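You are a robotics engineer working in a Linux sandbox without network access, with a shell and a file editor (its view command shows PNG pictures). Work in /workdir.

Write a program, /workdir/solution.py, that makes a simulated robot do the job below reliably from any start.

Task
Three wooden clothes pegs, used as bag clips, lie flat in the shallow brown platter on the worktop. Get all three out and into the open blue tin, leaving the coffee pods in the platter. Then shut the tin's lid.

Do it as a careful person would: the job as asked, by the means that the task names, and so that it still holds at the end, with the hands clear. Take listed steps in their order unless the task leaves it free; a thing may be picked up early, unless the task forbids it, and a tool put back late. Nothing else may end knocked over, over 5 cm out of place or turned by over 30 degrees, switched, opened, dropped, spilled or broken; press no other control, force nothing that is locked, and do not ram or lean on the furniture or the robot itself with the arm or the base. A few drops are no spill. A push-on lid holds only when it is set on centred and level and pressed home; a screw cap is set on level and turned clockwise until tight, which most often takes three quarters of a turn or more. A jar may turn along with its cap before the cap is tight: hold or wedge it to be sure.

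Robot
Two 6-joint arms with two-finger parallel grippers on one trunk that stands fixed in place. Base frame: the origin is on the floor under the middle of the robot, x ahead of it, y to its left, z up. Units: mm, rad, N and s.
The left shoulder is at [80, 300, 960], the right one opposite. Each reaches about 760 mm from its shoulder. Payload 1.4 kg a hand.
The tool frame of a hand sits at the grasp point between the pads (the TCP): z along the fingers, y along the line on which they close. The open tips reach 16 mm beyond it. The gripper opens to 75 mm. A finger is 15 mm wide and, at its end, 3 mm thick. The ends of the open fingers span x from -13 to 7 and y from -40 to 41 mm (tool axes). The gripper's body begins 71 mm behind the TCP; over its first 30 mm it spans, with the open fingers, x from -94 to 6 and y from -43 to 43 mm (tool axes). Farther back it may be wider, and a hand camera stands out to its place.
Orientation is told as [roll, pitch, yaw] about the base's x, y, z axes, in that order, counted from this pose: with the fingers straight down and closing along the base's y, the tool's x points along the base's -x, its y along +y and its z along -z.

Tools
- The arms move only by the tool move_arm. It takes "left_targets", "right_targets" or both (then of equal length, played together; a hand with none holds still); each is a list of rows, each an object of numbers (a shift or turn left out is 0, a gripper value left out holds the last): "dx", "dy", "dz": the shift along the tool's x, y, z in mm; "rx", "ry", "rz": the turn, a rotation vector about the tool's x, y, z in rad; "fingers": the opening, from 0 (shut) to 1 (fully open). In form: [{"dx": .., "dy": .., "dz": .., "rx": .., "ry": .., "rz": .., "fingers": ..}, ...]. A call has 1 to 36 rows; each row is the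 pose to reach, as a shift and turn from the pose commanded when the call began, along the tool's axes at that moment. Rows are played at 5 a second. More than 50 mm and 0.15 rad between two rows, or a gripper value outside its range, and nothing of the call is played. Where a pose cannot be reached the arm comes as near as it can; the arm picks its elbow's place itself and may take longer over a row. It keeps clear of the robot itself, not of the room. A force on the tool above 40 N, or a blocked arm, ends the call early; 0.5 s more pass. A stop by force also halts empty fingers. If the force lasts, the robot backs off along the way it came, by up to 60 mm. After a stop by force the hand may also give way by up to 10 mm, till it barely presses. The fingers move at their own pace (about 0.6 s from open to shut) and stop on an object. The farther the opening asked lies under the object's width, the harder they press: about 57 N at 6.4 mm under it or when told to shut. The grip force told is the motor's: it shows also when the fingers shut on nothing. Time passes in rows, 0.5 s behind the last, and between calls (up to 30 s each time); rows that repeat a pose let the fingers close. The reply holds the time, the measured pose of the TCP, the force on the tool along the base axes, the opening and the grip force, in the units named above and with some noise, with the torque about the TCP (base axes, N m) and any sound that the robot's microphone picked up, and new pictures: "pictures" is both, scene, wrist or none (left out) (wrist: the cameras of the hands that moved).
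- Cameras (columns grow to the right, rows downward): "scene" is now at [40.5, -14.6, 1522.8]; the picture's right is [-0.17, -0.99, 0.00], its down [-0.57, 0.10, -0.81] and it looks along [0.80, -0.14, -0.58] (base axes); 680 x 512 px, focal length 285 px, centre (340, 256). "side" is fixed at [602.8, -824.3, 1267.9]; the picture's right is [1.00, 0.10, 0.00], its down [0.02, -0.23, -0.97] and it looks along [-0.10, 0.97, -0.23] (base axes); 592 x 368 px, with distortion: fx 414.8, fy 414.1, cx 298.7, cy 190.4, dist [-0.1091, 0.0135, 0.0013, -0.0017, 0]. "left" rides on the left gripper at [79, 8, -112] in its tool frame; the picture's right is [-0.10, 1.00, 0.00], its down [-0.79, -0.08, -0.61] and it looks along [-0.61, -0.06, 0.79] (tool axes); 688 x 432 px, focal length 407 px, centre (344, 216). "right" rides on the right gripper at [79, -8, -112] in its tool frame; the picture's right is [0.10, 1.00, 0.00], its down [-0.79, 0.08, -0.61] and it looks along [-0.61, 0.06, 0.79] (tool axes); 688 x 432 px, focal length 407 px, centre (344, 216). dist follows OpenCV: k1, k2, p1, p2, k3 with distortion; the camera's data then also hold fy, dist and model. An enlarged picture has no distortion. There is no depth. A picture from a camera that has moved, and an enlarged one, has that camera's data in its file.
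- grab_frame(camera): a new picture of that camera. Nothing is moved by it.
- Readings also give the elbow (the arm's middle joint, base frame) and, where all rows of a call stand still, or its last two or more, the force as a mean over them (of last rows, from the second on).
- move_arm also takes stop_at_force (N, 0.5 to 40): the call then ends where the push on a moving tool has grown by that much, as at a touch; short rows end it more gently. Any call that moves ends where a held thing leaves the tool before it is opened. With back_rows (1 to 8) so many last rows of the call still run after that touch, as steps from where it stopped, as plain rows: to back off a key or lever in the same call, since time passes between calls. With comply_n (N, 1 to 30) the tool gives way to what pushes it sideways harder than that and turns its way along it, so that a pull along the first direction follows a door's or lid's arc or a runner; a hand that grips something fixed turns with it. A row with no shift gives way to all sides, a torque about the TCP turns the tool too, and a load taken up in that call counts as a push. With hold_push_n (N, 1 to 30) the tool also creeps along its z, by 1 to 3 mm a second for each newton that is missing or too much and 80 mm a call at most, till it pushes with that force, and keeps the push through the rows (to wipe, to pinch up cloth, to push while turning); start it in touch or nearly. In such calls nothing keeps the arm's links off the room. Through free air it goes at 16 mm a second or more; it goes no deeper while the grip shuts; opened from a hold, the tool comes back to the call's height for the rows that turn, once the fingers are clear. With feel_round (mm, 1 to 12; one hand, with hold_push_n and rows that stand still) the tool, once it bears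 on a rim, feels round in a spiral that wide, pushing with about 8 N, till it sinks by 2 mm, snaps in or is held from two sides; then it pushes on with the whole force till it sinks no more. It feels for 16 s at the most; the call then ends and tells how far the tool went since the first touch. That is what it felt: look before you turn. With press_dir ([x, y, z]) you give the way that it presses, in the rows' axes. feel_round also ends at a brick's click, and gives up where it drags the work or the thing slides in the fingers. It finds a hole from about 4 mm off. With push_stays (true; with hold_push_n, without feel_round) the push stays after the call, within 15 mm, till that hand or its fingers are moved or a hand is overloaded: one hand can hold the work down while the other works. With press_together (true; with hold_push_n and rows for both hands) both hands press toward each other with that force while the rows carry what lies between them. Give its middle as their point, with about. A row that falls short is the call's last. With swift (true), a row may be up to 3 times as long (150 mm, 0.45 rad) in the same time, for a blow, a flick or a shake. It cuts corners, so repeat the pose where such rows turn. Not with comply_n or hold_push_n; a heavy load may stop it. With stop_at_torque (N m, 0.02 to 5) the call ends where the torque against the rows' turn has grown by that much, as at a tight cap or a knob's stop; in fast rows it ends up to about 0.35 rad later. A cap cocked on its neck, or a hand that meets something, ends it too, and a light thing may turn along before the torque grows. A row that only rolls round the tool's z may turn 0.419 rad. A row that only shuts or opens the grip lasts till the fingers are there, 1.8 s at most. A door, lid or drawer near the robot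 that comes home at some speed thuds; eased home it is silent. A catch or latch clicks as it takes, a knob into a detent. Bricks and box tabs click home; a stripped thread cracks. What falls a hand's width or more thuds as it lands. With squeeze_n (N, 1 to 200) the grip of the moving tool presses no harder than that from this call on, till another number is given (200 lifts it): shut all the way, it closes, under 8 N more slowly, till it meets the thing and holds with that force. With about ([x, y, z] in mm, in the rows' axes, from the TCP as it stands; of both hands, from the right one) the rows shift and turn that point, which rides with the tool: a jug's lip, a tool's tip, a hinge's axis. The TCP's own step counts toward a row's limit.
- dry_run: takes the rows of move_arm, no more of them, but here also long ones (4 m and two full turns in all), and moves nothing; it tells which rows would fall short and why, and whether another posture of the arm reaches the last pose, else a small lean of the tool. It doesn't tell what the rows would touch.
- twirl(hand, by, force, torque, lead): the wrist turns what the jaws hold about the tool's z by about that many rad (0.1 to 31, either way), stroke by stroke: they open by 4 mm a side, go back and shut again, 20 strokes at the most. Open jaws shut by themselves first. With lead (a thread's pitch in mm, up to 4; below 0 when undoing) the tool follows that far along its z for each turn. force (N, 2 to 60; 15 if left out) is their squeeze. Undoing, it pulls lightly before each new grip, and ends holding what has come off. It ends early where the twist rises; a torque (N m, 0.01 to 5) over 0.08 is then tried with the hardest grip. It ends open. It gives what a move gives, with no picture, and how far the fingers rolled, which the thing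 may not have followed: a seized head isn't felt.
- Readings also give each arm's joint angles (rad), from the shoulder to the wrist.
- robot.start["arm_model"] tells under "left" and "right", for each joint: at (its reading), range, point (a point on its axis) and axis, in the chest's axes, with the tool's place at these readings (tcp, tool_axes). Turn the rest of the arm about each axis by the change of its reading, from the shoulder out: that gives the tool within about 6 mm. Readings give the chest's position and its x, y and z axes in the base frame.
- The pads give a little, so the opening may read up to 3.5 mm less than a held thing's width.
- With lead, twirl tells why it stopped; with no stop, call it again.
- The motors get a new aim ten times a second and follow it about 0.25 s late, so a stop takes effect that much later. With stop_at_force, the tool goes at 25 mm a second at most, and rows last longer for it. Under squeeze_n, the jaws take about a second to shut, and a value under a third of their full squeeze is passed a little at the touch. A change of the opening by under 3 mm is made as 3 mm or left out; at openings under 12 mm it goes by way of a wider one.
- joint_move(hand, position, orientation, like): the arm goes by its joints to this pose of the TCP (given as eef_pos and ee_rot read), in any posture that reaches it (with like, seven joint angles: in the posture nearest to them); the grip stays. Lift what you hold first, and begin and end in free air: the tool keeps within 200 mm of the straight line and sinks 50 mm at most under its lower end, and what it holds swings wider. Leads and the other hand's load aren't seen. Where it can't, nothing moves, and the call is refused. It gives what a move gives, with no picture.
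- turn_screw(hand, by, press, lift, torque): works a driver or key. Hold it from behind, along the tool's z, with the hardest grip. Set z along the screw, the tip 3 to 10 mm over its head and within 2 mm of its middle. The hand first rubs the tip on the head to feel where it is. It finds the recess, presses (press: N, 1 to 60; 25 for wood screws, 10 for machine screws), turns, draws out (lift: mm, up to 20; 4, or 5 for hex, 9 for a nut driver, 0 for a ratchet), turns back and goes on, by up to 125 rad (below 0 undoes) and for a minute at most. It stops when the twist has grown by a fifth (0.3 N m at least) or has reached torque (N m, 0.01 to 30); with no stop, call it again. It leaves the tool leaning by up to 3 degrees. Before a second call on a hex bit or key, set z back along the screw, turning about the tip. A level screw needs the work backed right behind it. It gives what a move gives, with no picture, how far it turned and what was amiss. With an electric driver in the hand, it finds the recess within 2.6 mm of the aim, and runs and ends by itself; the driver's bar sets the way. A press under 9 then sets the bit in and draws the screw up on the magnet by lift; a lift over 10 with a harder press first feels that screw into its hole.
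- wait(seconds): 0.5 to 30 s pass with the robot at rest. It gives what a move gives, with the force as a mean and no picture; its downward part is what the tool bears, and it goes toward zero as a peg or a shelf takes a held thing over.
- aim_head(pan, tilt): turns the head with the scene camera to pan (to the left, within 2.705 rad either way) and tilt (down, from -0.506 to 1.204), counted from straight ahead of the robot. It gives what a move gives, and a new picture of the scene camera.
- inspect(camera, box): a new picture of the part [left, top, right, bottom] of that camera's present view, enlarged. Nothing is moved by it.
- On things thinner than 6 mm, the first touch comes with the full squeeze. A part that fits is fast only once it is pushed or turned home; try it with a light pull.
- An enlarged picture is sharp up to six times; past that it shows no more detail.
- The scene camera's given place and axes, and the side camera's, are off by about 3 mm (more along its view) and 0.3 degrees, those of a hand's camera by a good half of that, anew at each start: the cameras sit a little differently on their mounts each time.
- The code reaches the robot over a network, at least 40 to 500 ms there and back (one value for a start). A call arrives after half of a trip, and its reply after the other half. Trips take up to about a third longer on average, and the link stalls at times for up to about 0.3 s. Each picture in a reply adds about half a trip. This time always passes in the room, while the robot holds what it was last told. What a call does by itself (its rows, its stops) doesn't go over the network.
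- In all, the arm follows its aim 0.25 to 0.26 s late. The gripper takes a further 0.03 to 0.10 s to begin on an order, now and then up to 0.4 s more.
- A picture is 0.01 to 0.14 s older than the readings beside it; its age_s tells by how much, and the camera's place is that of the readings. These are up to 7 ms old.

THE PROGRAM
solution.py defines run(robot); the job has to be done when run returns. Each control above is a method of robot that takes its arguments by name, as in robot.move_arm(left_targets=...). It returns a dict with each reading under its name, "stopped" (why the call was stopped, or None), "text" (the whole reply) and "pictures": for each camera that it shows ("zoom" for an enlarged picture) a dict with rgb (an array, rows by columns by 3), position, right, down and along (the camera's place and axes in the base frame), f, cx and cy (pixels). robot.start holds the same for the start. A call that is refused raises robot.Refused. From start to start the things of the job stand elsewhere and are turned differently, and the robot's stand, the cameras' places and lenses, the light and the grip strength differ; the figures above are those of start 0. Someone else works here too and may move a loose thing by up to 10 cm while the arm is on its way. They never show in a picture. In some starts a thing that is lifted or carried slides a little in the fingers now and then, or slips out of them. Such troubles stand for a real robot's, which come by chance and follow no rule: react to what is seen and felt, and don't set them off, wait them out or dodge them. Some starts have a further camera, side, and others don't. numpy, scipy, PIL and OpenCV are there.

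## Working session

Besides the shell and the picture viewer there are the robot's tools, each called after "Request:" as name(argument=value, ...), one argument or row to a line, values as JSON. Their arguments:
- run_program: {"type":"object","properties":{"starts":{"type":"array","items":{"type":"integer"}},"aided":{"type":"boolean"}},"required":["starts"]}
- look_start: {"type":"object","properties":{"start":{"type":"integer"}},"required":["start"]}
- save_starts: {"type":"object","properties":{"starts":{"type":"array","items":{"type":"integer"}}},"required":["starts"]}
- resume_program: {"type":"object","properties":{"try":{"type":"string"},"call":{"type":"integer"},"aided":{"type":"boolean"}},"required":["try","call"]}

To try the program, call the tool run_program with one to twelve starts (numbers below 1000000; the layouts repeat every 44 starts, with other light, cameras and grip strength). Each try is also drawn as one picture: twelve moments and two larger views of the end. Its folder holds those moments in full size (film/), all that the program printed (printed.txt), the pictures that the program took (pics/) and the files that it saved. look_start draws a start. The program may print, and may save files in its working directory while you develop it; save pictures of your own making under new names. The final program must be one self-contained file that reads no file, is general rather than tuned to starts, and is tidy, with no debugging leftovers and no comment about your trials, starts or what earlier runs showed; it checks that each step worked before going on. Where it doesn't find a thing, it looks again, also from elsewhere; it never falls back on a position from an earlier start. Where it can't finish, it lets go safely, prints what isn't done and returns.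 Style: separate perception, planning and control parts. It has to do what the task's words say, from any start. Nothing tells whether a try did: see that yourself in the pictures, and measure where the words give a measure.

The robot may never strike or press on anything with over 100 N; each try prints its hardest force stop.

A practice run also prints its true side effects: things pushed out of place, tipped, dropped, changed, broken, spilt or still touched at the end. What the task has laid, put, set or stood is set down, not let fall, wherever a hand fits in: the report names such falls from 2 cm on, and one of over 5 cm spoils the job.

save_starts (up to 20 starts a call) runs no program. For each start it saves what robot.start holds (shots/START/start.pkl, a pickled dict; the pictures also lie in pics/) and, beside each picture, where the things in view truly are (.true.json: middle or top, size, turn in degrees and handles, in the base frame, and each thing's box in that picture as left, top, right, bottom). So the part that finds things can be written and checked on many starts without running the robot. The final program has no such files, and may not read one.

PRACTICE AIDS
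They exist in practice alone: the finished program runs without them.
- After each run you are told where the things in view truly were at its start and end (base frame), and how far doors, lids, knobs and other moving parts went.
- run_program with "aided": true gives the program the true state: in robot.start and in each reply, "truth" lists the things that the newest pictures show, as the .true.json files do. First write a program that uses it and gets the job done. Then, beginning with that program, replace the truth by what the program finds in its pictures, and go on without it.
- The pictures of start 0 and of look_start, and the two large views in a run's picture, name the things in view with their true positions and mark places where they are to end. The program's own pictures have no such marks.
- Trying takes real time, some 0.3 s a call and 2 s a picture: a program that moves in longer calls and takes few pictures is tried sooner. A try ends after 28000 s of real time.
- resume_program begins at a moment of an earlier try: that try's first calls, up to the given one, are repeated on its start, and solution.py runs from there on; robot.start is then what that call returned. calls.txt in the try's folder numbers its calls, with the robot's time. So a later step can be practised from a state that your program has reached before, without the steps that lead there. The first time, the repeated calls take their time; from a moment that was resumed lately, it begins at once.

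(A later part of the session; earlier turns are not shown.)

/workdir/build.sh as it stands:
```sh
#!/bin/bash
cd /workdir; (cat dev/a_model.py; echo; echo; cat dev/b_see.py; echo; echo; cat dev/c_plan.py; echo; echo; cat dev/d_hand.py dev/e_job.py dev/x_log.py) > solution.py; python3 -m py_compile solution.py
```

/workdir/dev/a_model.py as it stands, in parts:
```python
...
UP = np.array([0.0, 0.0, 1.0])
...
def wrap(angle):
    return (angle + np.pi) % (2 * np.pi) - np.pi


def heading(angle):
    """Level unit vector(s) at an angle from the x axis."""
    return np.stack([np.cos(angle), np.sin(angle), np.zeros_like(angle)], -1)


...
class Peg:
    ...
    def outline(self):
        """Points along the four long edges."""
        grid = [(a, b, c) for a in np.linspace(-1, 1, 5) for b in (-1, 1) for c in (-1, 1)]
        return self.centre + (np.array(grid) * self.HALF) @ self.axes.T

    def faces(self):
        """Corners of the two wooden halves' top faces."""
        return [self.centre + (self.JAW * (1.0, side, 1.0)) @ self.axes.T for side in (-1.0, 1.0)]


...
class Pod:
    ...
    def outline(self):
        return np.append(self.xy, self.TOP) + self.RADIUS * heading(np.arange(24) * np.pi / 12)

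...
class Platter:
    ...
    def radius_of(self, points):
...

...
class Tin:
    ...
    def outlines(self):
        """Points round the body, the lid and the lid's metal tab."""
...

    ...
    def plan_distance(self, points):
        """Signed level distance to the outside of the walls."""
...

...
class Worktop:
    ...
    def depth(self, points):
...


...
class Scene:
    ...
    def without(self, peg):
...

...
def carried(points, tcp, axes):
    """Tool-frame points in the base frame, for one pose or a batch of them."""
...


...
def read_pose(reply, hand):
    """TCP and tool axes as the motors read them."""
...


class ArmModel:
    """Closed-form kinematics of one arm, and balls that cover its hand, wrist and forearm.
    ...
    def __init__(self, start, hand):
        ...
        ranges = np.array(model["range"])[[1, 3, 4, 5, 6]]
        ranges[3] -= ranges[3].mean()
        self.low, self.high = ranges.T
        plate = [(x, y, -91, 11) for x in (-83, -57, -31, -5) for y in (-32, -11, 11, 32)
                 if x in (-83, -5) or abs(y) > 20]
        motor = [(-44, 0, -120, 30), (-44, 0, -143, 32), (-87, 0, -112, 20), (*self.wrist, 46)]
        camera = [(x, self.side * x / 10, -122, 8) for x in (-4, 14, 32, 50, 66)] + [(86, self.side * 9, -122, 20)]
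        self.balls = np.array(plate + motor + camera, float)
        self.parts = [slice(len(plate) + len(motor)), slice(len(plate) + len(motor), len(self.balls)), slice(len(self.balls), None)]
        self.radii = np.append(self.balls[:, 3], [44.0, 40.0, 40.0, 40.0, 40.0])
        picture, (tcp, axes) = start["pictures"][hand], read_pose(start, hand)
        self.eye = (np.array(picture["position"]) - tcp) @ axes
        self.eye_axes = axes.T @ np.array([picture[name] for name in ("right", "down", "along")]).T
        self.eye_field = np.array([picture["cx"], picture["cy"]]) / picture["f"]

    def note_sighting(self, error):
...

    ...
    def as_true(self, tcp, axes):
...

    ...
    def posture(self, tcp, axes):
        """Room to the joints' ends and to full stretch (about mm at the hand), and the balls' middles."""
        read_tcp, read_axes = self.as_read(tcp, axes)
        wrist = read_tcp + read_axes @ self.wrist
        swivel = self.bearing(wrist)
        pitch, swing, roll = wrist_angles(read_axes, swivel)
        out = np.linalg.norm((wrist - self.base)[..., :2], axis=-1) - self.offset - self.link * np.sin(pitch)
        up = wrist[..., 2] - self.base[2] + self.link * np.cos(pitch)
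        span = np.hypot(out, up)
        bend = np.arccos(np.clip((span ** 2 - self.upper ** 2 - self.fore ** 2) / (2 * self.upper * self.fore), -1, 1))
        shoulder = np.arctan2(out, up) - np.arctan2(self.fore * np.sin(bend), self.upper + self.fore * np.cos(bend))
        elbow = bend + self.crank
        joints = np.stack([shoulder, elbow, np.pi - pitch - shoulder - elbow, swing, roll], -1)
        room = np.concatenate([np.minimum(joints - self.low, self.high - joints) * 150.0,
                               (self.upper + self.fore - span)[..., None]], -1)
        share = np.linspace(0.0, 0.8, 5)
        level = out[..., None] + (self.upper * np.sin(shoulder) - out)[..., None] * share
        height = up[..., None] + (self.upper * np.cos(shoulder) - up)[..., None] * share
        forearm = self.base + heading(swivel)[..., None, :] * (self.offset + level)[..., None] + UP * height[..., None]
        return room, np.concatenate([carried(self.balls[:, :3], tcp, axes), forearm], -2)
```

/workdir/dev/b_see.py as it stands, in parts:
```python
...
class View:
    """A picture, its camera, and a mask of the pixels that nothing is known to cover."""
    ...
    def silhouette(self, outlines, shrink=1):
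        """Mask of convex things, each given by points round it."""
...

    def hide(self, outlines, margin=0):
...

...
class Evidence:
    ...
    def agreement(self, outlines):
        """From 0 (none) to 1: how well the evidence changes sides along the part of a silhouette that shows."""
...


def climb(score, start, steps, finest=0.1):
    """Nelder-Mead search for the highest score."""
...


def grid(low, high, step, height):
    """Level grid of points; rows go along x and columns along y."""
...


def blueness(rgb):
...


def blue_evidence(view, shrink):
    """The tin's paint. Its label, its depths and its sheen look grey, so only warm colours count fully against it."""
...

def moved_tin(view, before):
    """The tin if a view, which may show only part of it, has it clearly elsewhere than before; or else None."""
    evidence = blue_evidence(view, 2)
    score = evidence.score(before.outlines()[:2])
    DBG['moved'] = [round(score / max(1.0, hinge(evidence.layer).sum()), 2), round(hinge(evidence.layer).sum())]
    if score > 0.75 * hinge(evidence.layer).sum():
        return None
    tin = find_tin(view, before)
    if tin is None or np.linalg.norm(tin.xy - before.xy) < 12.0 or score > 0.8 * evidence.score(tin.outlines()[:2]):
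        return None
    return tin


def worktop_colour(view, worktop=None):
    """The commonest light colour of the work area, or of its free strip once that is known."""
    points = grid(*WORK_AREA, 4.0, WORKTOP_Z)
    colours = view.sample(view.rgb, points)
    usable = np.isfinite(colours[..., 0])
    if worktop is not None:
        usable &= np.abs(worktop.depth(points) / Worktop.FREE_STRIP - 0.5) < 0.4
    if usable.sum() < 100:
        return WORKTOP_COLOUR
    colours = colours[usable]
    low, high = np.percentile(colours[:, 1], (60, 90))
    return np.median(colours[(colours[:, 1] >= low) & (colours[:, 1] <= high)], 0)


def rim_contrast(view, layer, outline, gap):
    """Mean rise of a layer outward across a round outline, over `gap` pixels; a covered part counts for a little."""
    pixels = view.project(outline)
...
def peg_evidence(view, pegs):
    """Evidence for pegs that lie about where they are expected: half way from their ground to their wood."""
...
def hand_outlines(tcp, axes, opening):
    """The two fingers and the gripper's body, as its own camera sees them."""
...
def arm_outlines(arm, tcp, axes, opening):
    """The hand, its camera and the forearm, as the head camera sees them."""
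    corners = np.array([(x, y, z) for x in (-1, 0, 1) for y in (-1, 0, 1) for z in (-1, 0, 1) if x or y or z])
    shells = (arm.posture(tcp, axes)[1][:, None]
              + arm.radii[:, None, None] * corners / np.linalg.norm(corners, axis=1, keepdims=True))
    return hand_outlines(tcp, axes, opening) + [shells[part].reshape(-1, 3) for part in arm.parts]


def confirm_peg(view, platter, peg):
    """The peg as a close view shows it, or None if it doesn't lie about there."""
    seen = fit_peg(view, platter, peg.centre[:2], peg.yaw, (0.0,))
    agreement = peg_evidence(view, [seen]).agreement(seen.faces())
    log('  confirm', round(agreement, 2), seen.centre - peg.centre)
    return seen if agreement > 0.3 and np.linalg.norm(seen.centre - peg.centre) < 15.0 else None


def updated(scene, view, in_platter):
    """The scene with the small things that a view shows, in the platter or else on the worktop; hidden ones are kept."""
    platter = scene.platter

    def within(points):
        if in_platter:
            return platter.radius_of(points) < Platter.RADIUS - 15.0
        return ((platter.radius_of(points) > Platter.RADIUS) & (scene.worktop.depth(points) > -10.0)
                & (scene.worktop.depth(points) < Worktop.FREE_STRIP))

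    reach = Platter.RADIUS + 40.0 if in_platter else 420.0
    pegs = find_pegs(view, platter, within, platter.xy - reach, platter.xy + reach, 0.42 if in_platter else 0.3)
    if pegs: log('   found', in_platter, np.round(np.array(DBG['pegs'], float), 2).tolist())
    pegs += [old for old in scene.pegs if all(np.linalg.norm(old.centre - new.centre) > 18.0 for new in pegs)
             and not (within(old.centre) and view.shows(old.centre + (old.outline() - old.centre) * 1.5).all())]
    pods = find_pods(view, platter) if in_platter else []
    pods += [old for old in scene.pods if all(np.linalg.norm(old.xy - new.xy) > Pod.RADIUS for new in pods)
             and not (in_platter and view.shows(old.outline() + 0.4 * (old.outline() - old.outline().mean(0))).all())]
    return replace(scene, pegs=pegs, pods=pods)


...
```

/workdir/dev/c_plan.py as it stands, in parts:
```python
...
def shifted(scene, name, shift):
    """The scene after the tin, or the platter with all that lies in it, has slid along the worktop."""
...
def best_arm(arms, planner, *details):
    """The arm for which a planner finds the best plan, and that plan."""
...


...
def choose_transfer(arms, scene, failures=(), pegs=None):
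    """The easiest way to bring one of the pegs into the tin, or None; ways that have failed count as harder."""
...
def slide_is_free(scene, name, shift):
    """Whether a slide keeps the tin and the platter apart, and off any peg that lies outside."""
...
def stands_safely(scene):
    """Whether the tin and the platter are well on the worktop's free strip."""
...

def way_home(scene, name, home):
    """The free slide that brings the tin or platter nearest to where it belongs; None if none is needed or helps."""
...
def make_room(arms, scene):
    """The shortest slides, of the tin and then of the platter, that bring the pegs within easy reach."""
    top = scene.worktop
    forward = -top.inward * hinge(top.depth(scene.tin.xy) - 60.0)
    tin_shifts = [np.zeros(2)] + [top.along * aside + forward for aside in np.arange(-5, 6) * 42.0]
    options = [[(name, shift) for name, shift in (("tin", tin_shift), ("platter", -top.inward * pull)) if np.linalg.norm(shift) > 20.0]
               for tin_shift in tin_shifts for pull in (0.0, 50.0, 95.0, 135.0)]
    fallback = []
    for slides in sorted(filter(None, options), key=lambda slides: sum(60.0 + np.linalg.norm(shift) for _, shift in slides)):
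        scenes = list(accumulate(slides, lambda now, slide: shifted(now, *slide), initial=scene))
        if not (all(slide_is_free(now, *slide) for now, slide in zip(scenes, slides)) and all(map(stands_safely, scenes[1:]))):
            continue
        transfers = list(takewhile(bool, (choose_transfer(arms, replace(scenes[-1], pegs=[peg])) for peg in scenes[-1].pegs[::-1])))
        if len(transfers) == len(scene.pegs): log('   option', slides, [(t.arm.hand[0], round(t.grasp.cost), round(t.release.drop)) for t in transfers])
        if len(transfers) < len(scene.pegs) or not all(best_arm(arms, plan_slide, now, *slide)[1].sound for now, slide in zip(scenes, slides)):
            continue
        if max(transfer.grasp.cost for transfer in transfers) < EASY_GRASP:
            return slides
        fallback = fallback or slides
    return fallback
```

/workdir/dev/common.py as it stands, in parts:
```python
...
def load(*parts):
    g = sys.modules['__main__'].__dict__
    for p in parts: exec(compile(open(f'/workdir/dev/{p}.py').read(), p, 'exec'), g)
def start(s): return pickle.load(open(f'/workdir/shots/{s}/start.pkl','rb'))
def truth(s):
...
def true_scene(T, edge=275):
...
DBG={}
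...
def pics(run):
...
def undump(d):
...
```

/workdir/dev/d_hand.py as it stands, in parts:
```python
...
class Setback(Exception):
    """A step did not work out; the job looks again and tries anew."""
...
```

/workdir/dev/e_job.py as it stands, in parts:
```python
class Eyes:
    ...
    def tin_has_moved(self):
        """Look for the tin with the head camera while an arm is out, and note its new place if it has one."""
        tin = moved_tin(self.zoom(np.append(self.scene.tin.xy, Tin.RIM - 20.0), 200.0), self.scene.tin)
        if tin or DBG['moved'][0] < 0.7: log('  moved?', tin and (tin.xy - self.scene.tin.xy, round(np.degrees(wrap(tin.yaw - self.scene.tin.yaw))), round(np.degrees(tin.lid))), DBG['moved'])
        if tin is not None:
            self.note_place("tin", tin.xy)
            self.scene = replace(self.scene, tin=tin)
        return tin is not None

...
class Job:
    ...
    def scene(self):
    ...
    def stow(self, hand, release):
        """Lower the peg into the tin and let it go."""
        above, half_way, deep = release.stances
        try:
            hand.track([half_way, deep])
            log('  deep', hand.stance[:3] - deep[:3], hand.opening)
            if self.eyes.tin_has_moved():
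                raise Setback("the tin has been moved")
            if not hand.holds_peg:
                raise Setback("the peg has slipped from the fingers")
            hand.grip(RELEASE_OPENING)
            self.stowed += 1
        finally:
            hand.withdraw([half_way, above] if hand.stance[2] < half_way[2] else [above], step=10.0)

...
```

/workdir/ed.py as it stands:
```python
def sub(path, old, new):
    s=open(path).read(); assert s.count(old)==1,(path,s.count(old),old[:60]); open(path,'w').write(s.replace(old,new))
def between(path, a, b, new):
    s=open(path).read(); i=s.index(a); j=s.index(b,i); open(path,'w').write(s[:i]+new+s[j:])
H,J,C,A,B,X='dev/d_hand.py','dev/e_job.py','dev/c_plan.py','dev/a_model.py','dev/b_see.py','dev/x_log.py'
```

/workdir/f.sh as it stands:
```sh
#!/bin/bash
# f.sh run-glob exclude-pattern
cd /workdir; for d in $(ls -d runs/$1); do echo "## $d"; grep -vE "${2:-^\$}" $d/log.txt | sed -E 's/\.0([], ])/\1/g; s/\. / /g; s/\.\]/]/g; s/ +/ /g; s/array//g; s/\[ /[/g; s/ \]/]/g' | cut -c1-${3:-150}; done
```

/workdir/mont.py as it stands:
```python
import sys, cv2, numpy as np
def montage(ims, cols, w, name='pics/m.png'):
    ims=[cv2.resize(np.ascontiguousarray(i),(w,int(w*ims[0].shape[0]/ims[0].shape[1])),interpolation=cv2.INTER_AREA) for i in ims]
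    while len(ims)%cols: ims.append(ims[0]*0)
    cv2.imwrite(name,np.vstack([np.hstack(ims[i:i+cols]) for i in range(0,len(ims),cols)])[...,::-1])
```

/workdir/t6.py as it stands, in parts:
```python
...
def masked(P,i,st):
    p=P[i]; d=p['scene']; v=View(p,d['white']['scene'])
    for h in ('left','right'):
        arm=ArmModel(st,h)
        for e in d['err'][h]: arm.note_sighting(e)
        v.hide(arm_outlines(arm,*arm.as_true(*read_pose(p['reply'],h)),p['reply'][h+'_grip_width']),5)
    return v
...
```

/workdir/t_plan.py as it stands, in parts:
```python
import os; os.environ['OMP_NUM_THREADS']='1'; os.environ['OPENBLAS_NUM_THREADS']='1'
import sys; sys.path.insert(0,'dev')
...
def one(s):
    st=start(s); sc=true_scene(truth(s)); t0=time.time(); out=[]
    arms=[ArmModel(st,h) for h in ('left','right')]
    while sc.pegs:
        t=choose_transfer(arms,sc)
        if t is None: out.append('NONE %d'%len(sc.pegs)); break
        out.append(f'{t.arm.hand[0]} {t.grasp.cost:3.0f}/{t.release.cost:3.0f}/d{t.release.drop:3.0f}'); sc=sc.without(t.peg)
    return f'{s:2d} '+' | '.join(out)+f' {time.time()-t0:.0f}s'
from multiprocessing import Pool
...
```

View /workdir/pics/m.png

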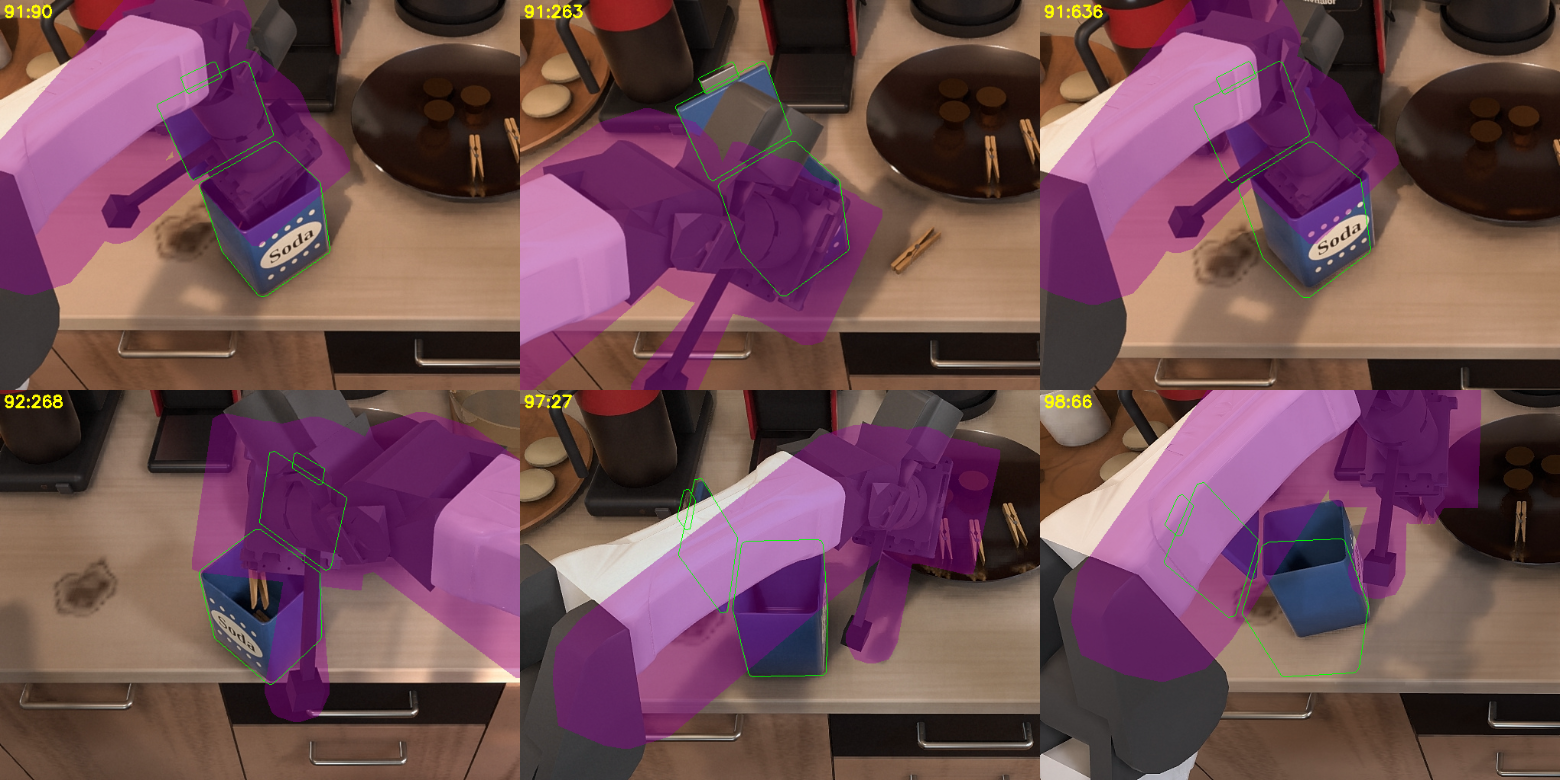

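```bash
cd /workdir && python3 - <<'E'
from ed import *
sub(A,'''        self.parts = [slice(len(plate) + len(motor)), slice(len(plate) + len(motor), len(self.balls)), slice(len(self.balls), None)]
        self.radii = np.append(self.balls[:, 3], [44.0, 40.0, 40.0, 40.0, 40.0])''','''        self.parts = np.cumsum([len(plate) + len(motor), len(camera), 1])     # where the camera, the wrist's motor and the forearm begin
        self.radii = np.append(self.balls[:, 3], [40.0, 44.0, 40.0, 40.0, 40.0, 40.0])''')
sub(A,'''        return room, np.concatenate([carried(self.balls[:, :3], tcp, axes), forearm], -2)''','''        motor = tcp + axes @ self.wrist + 60.0 * (heading(swivel) * np.cos(pitch)[..., None] + UP * np.sin(pitch)[..., None])
        return room, np.concatenate([carried(self.balls[:, :3], tcp, axes), motor[..., None, :], forearm], -2)''')
sub(B,'''    return hand_outlines(tcp, axes, opening) + [shells[part].reshape(-1, 3) for part in arm.parts]''','''    *parts, forearm = (part.reshape(-1, 3) for part in np.split(shells, arm.parts))
    return [*hand_outlines(tcp, axes, opening), *parts, np.vstack([forearm, forearm + 60.0 * UP])]''')
E
python3 t6.py 91:90 91:263 91:636 92:268 97:27 98:66
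```

```text
(no output)
```

View /workdir/pics/m.png

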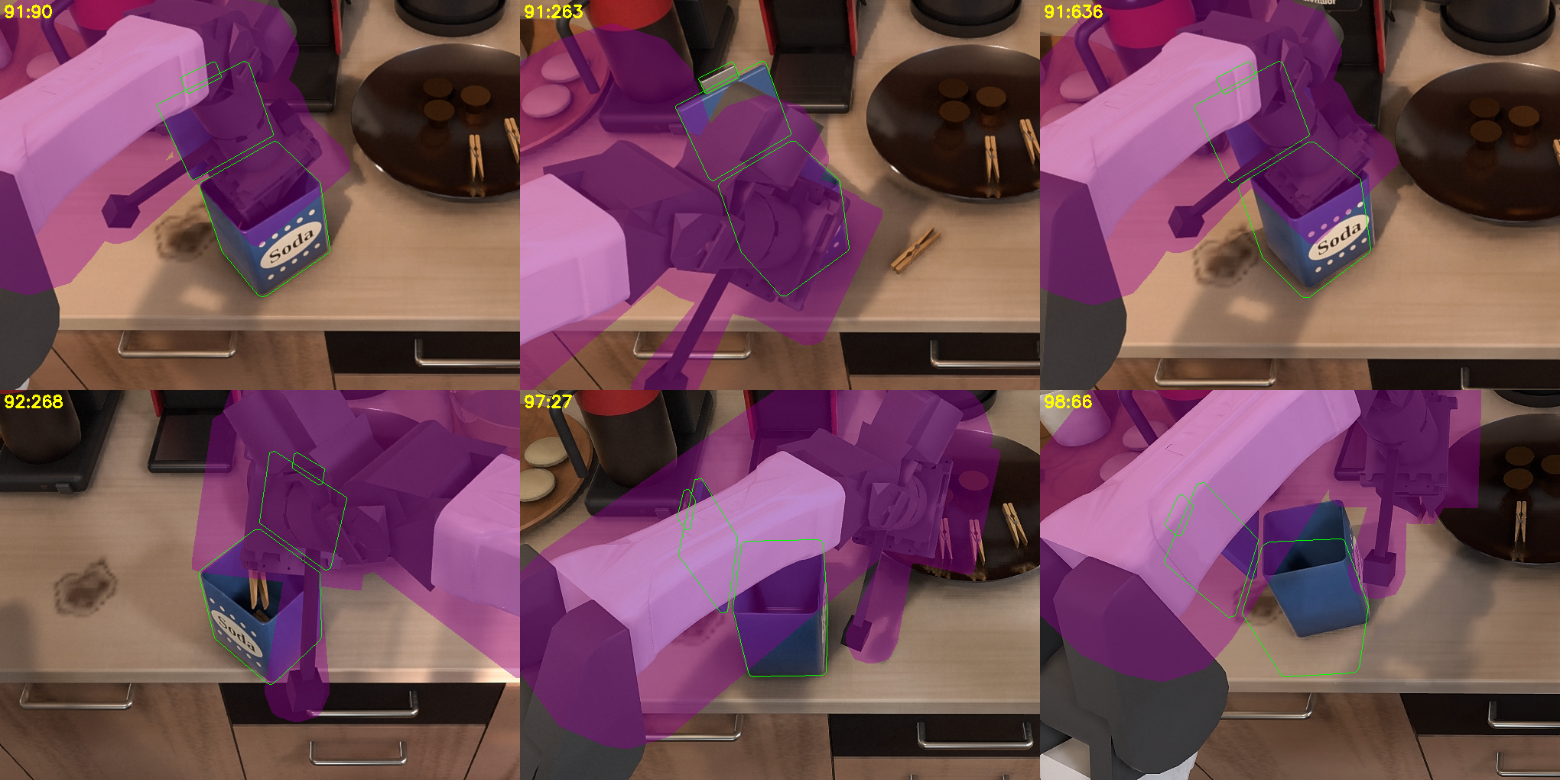

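```bash
cd /workdir && python3 - <<'E'
from ed import *
sub(A,'60.0 * (heading(swivel)','66.0 * (heading(swivel)')
sub(A,'[40.0, 44.0, 40.0, 40.0, 40.0, 40.0]','[42.0, 44.0, 40.0, 40.0, 40.0, 40.0]')
between(B,'def moved_tin','def worktop_colour','''def moved_tin(view, before):
    """The tin if a view, in which an arm may hide most of it, has its paint clearly elsewhere than before; or else None."""
    scale = view.focal / np.linalg.norm(before.pivot - view.position)       # pixels a mm
    paint = ndimage.binary_opening(blueness(view.rgb) > 0.12, iterations=2)

    def stray_paint(tin):
        covered = cv2.dilate(view.silhouette(tin.outlines()[:2]), np.ones((int(12.0 * scale) | 1,) * 2))
        return (paint > covered).sum() / scale ** 2

    DBG['moved'] = [round(stray_paint(before))]
    if stray_paint(before) < 300.0:
        return None
    label = cv2.morphologyEx(paint.astype(np.uint8), cv2.MORPH_CLOSE, np.ones((int(40.0 * scale) | 1,) * 2)).view(bool)
    view.open = view.open & ~label | paint
    evidence = blue_evidence(view, 4)

    def made(x):
        return Tin(before.xy + x[:2], wrap(before.yaw + x[2]), before.lid)

    def score(x):
        return evidence.score(made(x).outlines()[:2]) / scale ** 2 - 0.01 * x[:2] @ x[:2] - 600.0 * x[2] ** 2

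    seeds = sorted(grid((-120.0, -120.0), (121.0, 121.0), 20.0, 0.0).reshape(-1, 3), key=score)[-4:]
    x, _ = max((climb(score, seed, np.array([10.0, 10.0, 0.2]), 0.05) for seed in seeds), key=lambda fit: fit[1])
    DBG['moved'] += [round(stray_paint(made(x))), round(score(x) - score(np.zeros(3)))]
    return made(x) if np.linalg.norm(x[:2]) > 12.0 and stray_paint(made(x)) < 0.5 * stray_paint(before) else None


''')
E
cat > t7.py <<'E'
import sys; sys.path.insert(0,'dev')
from common import *
load('a_model','b_see','c_plan')
def masked(P,i,st):
    p=P[i]; d=p['scene']; v=View(p,d['white']['scene'])
    for h in ('left','right'):
        arm=ArmModel(st,h)
        for e in d['err'][h]: arm.note_sighting(e)
        v.hide(arm_outlines(arm,*arm.as_true(*read_pose(p['reply'],h)),p['reply'][h+'_grip_width']),5)
    return v
rng=np.random.default_rng(0); E=[]; n=0
for d in sorted(glob.glob('runs/'+sys.argv[1])):
    r=d.split('/')[1]; P=pics(r); st=start(int(r.split('start')[1])%44); ref=None; out=[]
    for i,p in enumerate(P):
        if p['cam']=='scene': ref=i+3; last=p['t']
        if p['cam']!='zoom' or p['t']-last<3 or ref>=len(P): continue
        tin=undump(P[ref]['scene']).tin; n+=1
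        if p['scene']['tin'][2]==0: tin=replace(tin,lid=0.0)
        t=moved_tin(masked(P,i,st),tin)
        if t or len(DBG['moved'])>1: out.append((round(p['t']),DBG['moved'],t and np.round([*(t.xy-tin.xy),np.degrees(wrap(t.yaw-tin.yaw))]).tolist()))
        elif i%3==0:
            sh=heading(rng.uniform(0,7))[:2]*rng.uniform(40,100); t=moved_tin(masked(P,i,st),Tin(tin.xy+sh,tin.yaw+rng.uniform(-.35,.35),tin.lid))
            E.append((np.nan,np.nan) if t is None else (np.linalg.norm(t.xy-tin.xy),abs(np.degrees(wrap(t.yaw-tin.yaw)))))
    print(r,len(out),out[:5])
E=np.array(E); print(n,len(E),'missed',np.isnan(E[:,0]).mean(),np.nanpercentile(E,(50,80,90,95,100),axis=0).T)
E
python3 t7.py '0[12][09]_*'
```

```text
Traceback (most recent call last):
  File "/workdir/t7.py", line 13, in <module>
    r=d.split('/')[1]; P=pics(r); st=start(int(r.split('start')[1])%44); ref=None; out=[]
                         ~~~~^^^
  File "/workdir/dev/common.py", line 26, in pics
    P=pickle.load(open(sorted(glob.glob(f'/workdir/runs/*{run}'))[-1]+'/pics.pkl','rb'))
                  ~~~~^^^^^^^^^^^^^^^^^^^^^^^^^^^^^^^^^^^^^^^^^^^^^^^^^^^^^^^^^^^^^^^^^
FileNotFoundError: [Errno 2] No such file or directory: '/workdir/runs/010_start22/pics.pkl'
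```

```bash
cd /workdir && time python3 t7.py '019_*' && python3 t7.py '020_*'
```

```text
019_start39 0 []
019_start6 0 []
019_start66 3 [(818, [2720, 726, 2420], [20.0, -18.0, -21.0]), (823, [496, 196, 981], None), (825, [2596, 236, 4986], [-10.0, -26.0, -10.0])]
019_start7 0 []
380 133 missed 0.022556390977443608 [[ 3.04  5.53  7.53  8.32 31.67]
 [ 1.3   3.79  6.14  7.37 21.95]]
020_start101 0 []
020_start102 0 []
020_start103 0 []
020_start88 0 []
020_start90 0 []
020_start91 6 [(409, [697, 7, 5953], [40.0, 4.0, 5.0]), (412, [730, 0, 5642], [36.0, 1.0, 10.0]), (414, [686, 0, 6015], [37.0, 1.0, 10.0]), (416, [624, 0, 5631], [36.0, 2.0, 10.0]), (444, [316, 0, 3194], [39.0, 2.0, 11.0])]
020_start92 0 []
020_start93 0 []
020_start96 1 [(39, [5441, 0, 14221], [3.0, 67.0, 17.0])]
020_start97 0 []
020_start98 8 [(66, [2834, 0, 10091], [58.0, 9.0, 14.0]), (69, [2575, 0, 9782], [58.0, 7.0, 13.0]), (71, [674, 0, 6207], [58.0, 9.0, 16.0]), (75, [758, 0, 2088], [52.0, 8.0, -1.0]), (77, [2430, 0, 3195], [49.0, 3.0, 11.0])]
020_start99 0 []
957 322 missed 0.012422360248447204 [[ 3.49  6.7   8.92 12.18 62.31]
 [ 1.46  3.21  4.43  5.48 11.53]]
real	0m18.923s
user	0m18.518s
sys	0m0.595s
```

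```bash
cd /workdir && ./f.sh '020_start103' 'option|viewpoint|moved\? None|grip|tracked' 120 | sed -n '20,45p'; cat > t5.py <<'E'
import sys; sys.path.insert(0,'dev')
from common import *
load('a_model','b_see','c_plan')
P=pics('020_start96'); st=start(8); arms=[ArmModel(st,h) for h in ('left','right')]
sc=undump(P[-1]['scene']); sc=replace(sc,tin=Tin(np.array([591.3,90.4]),np.pi,Tin.LID_OPEN))
top=sc.worktop; print(top,top.depth(sc.tin.xy),top.depth(sc.platter.xy))
for aside in np.arange(-7,6)*42.:
  for pull in (95,135):
    s1=shifted(sc,'tin',top.along*aside); s2=shifted(s1,'platter',-top.inward*pull)
    f=(slide_is_free(sc,'tin',top.along*aside),slide_is_free(s1,'platter',-top.inward*pull),stands_safely(s2))
    if not all(f): print(aside,pull,f); continue
    T=[choose_transfer(arms,replace(s2,pegs=[p])) for p in s2.pegs]
    print(aside,pull,[t and (t.arm.hand[0],round(t.grasp.cost),round(t.release.cost)) for t in T], [(p.sound,round(p.cost)) for p in (best_arm(arms,plan_slide,sc,'tin',top.along*aside+1e-3)[1],best_arm(arms,plan_slide,s1,'platter',-top.inward*pull)[1])])
E
python3 t5.py
```

```text
188 release True 61 drop 26
220 deep [3.1 -0.9 6.2] 11.2
253 found True [0.94]
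253 scene [454.7 190.6] 101 105 [656.4 -26.7] [[631, -95]] 3 stowed 2
253 peg left [630.7 -94.7 891] -22 97 60 29
277 sight platter [-5 7 -7] [0.9 1.1 2.3] 0.4 [2153, 2139]
277 confirm 0.05 [-6.3 0.3 0]
277 Setback: the peg is not where it was
300 found True [0.94]
300 scene [454.7 190.2] 101 105 [656.4 -26.7] [[630, -95]] 3 stowed 2
300 peg left [630 -94.6 891] -22 115 62 30
323 sight platter [-6 7 -8] [0.4 1 1.5] 0.42 [2396, 2396]
323 confirm 0.29 [-0.1 0.4 0]
323 Setback: the peg is not where it was
345 found True [0.94]
345 scene [454.9 190.4] 101 105 [656.4 -26.7] [[631, -95]] 3 stowed 2
345 peg right [630.7 -94.7 891] 0 0 400 103
354 sight platter [-6 7 5] [0 -3.4 -3] 0.45 [2840, 2860]
354 confirm 0.69 [-0 -0 0]
354 refit [-0 -0 0] 0 True 0 [-0.1 0.1 0.7 -0 27.6 0.7]
373 touch True [2.2 0.6 -1.5]
394 sight tin [-10 6 13] [1 -1.8 -1.8] 0.92 [35731, 35751]
394 release True 399 drop 102
416 deep [0.2 0.2 0.9] 11.2
436 scene [454.3 190.2] 101 105 [656.3 -26.5] [] 3 stowed 3
436 shut left True 1
Worktop(inward=array([ 1., -0.]), edge=np.float64(532.0310232653292)) 58.949819444786044 274.0
-294.0 95 [('r', 6, 473), ('r', 10, 461), None] [(np.True_, 19), (np.True_, 0)]
-294.0 135 [('r', 6, 441), ('r', 7, 509), ('r', 3, 449)] [(np.True_, 19), (np.True_, 0)]
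-252.0 95 [('r', 22, 436), ('r', 10, 481), None] [(np.True_, 17), (np.True_, 0)]
-252.0 135 (True, False, np.True_)
-210.0 95 (True, False, np.True_)
-210.0 135 (True, False, np.True_)
-168.0 95 (True, False, np.True_)
-168.0 135 (True, False, np.True_)
-126.0 95 (True, False, np.True_)
-126.0 135 (True, False, np.True_)
-84.0 95 (True, False, np.True_)
-84.0 135 (True, False, np.True_)
-42.0 95 (True, False, np.True_)
-42.0 135 (True, False, np.True_)
0.0 95 (True, False, np.True_)
0.0 135 (True, False, np.True_)
42.0 95 (True, False, np.True_)
42.0 135 (True, False, np.True_)
84.0 95 (True, False, np.True_)
84.0 135 (True, False, np.True_)
126.0 95 [('l', 4, 468), ('l', 2, 484), ('l', 451, 436)] [(np.True_, 13), (np.True_, 0)]
126.0 135 (True, False, np.True_)
168.0 95 [None, ('l', 7, 479), None] [(np.True_, 13), (np.True_, 0)]
168.0 135 [('l', 2, 486), ('l', 1, 485), ('l', 24, 452)] [(np.True_, 13), (np.True_, 0)]
210.0 95 [None, None, None] [(np.False_, 1847), (np.True_, 0)]
210.0 135 [None, None, ('l', 24, 474)] [(np.False_, 1847), (np.True_, 0)]
```

```bash
cd /workdir && python3 pv.py 020_start103 | tr ' ' '\n' | grep -E ':[lr]' | tr '\n' ' '; I=$(python3 pv.py 020_start103 | tr ' ' '\n' | grep -E ':l(277|323)' | cut -d: -f1); python3 ov.py 2 $(for i in $I; do echo 020_start103:$i; done)
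```

```text
3:l7 4:r7 13:l39 20:l76 40:l151 48:l188 69:l277 89:l323 100:r354 107:r394 123:l453 
```

View /workdir/pics/m.png

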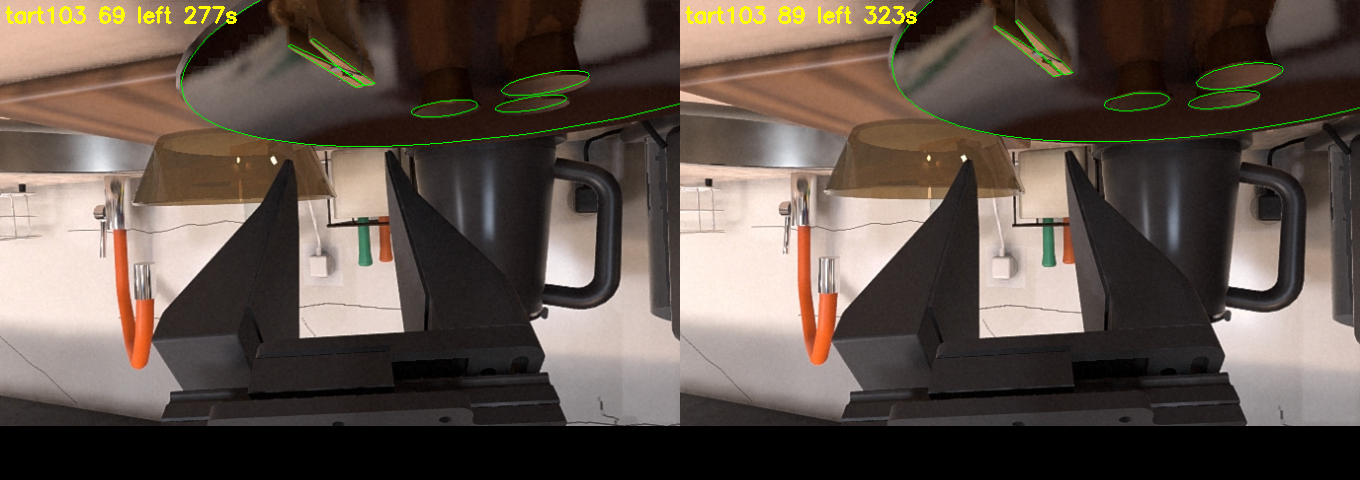

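```bash
cd /workdir && python3 - <<'E'
from ed import *
between(B,'''    agreement = peg_evidence(view, [seen]).agreement''','def updated','''    evidence = peg_evidence(view, [seen])
    log('  confirm', round(evidence.agreement(seen.faces()), 2), seen.centre - peg.centre, round(evidence.score(peg.faces()) / (1 + view.silhouette(peg.faces()).sum()), 2))
    if evidence.agreement(seen.faces()) > 0.3 and np.linalg.norm(seen.centre - peg.centre) < 15.0:
        return seen
    return peg if evidence.score(peg.faces()) > 0.3 * view.silhouette(peg.faces()).sum() else None


''')
sub(J,'''            if self.eyes.tin_has_moved():
                raise Setback("the tin has been moved")
            if not hand.holds_peg:''','''            if self.eyes.tin_has_moved() and self.scene.tin.plan_distance(carried(release.held.outline(), *hand.pose)).max() > 0.0:
                raise Setback("the tin has been moved")
            if not hand.holds_peg:''')
sub(J,"if tin or DBG['moved'][0] < 0.7: log(","if DBG['moved'][0] > 150: log(")
sub(C,'np.arange(-5, 6) * 42.0','np.arange(-7, 8) * 42.0')
sub(C,'(0.0, 50.0, 95.0, 135.0)','(0.0, 50.0, 95.0, 115.0, 135.0)')
E
cat > t_sim.py <<'E'
import os; os.environ['OMP_NUM_THREADS']=os.environ['OPENBLAS_NUM_THREADS']='1'
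import sys; sys.path.insert(0,'dev')
from common import *
load('a_model','b_see','c_plan')
def log(*a): pass
def sim(L,seed,jump=True):
    rng=np.random.default_rng(seed); st=start(L); arms=[ArmModel(st,h) for h in ('left','right')]; sc=true_scene(truth(L))
    for a in arms: a.note_sighting(np.append(rng.normal(size=3)*6,rng.normal(size=3)*0.04))
    while jump:
        t=Tin(sc.tin.xy+heading(rng.uniform(0,7))[:2]*rng.uniform(50,100),sc.tin.yaw+rng.uniform(-.35,.35),sc.tin.lid)
        if sc.worktop.depth(t.xy)>48 and t.plan_distance(sc.platter.outline()).min()>3 and sc.platter.radius_of(t.xy)>150: sc=replace(sc,tin=t); break
    homes=dict(platter=sc.platter.xy,tin=sc.tin.xy); out=[]; t0=time.time(); head=f"{L} {seed} tin {np.round(sc.tin.xy)} {np.degrees(wrap(sc.tin.yaw)):.0f} pl {np.round(sc.platter.xy)}"
    for _ in range(10):
        if not sc.pegs: break
        T=choose_transfer(arms,sc)
        if T: out.append(f"{T.arm.hand[0]}{T.grasp.cost:.0f}/{T.release.drop:.0f}"); sc=sc.without(T.peg); continue
        S=make_room(arms,sc)
        if not S: out.append('STUCK'); break
        out.append(f"S{S[0][0][0]}{np.round(S[0][1]).astype(int).tolist()}"); sc=shifted(sc,*S[0])
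    for n,h in homes.items():
        s=way_home(sc,n,h)
        if s is not None:
            p=best_arm(arms,plan_slide,sc,n,s)[1]
            if not p.sound: out.append('NOHOME')
            sc=shifted(sc,n,s)
    a,p=best_arm(arms,plan_shutting,sc); out.append(f"L{p.cost:.0f}"+('' if p.sound else ' NOLID'))
    return head+' '+' '.join(out)+f" {time.time()-t0:.0f}s"
if __name__=='__main__':
    for a in sys.argv[1:]:
        L,s=map(int,a.split(':')); print(sim(L,s,s>=0 and s<100),flush=True)
E
(python3 t_sim.py $(for s in 1 2; do for l in $(seq 0 2 43); do echo $l:$((s*44+l-44+1)); done; done) > data/sim_a.txt 2>&1 &) ; (python3 t_sim.py $(for s in 1 2; do for l in $(seq 1 2 43); do echo $l:$((s*44+l-44+1)); done; done) > data/sim_b.txt 2>&1 &); sleep 560; cat data/sim_[ab].txt | wc -l; grep -hE "STUCK|NO|Error" data/sim_[ab].txt
```

```text
83
```

```bash
cd /workdir && sleep 45; cat data/sim_[ab].txt | wc -l; grep -hE "STUCK|NO|Error" data/sim_[ab].txt; grep -h " S" data/sim_[ab].txt | cut -c1-150; cat data/sim_[ab].txt | grep -oE "/[0-9]+" | tr -d / | sort -n | awk '{a[int($1/20)*20]++} END {for (k in a) print k, a[k]}' | sort -n | tr '\n' ';'
```

```text
88
8 9 tin [590.  92.] 166 pl [810.  20.] St[0, 168] Sp[-115, 0] l26/74 l0/71 l2/72 L39 35s
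14 15 tin [593. 190.] 172 pl [660. -30.] St[-148, -84] r1/72 r1/72 r7/72 L25 58s
22 23 tin [608. 107.] -152 pl [810.  20.] St[-13, 126] Sp[-115, 0] l24/34 l4/63 l6/39 L47 28s
40 41 tin [543. 247.] 144 pl [660. -30.] l5/36 l1/36 Sp[-50, 0] l54/33 L5 6s
8 53 tin [589. -57.] 161 pl [810.  20.] St[0, -126] Sp[-95, 0] r10/69 r15/72 r14/70 L47 18s
14 59 tin [553. 230.] -172 pl [660. -30.] l2/30 l0/31 Sp[-50, 0] l26/29 L8 5s
16 61 tin [ 539. -139.] 115 pl [ 760. -130.] r7/31 r222/35 St[0, 84] r20/71 L10 6s
22 67 tin [596. -24.] -167 pl [810.  20.] St[-1, 252] Sp[-95, 0] l6/72 l8/72 l37/70 L64 26s
1 2 tin [445. -25.] -68 pl [660. -30.] r11/30 l47/36 St[0, -84] r3/26 L3 15s
13 14 tin [685. 114.] -44 pl [ 860. -130.] St[-40, -42] Sp[-50, 0] r3/100 r1/103 r17/98 L249 25s
17 18 tin [633. 116.] 140 pl [ 760. -130.] St[-88, 0] r1/102 r7/99 r6/101 L61 19s
27 28 tin [ 569. -204.] -50 pl [ 728. -346.] r25/26 St[-90, -88] r0/27 r2/29 L22 12s
39 40 tin [537. 240.] 168 pl [760. 170.] St[0, 84] l1/30 l1/31 Sp[-50, 0] l6/29 L4 11s
13 58 tin [695. 108.] -53 pl [ 860. -130.] St[-50, -42] Sp[-95, 0] r0/106 r1/105 r6/104 L221 22s
15 60 tin [527. 252.] 118 pl [660. -30.] l9/31 l0/28 Sp[-50, 0] l19/29 L2 6s
17 62 tin [588. 163.] 127 pl [ 760. -130.] St[-43, -42] r1/103 r7/100 r8/101 L25 15s
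39 84 tin [548.  57.] 148 pl [760. 170.] St[-3, -84] Sp[-135, 0] r18/61 r39/72 r55/68 L26 100s
20 183;40 11;60 35;80 12;100 23;
```

```bash
cd /workdir && ./build.sh && wc -l solution.py dev/*.py && cat an.sh && ls
```

```text
  1934 solution.py
   408 dev/a_model.py
   434 dev/b_see.py
   465 dev/c_plan.py
    31 dev/common.py
   183 dev/d_hand.py
   402 dev/e_job.py
    79 dev/kin.py
    36 dev/x_log.py
    41 dev/x_main.py
    29 dev/x_truth.py
  4042 total
#!/bin/bash
# anomalies only
cd /workdir; for d in $(ls -d runs/$1); do echo "## ${d#runs/} $(tail -1 $d/log.txt | cut -c1-70) | $(grep -E ' (peg|slide|shut) ' $d/log.txt | grep -v Setback | awk '{ if ($2=="peg") printf "%s%s/%s/%s ", substr($3,1,1), $(NF-2), $(NF-1), $NF; else if ($2=="slide") printf "S%s ", substr($3,1,1); else printf "L%s%s ", substr($3,1,1), $NF }')"
grep -E "Setback|STOP|HOME|moved\? \(|unsound|Trace|pressed False|refused|found False|  ! " $d/log.txt | sed -E 's/\.0([], ])/\1/g; s/\. / /g; s/ +/ /g; s/array//g; s/np.float32//g' | cut -c1-${2:-110}; done
__pycache__
an.sh
build.sh
data
dev
dev_bak1
ed.py
f.sh
lg.sh
mk_probe.py
mont.py
ov.py
pics
pv.py
runs
shots
solution.py
start0
summ.py
t1.py
t2.py
t3.py
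t4.py
t5.py
t6.py
t7.py
t_lid.py
t_peg.py
t_plan.py
t_rim.py
t_room.py
t_sight.py
t_sim.py
t_st.py
t_startpos.py
t_tin.py
t_wood.py
```

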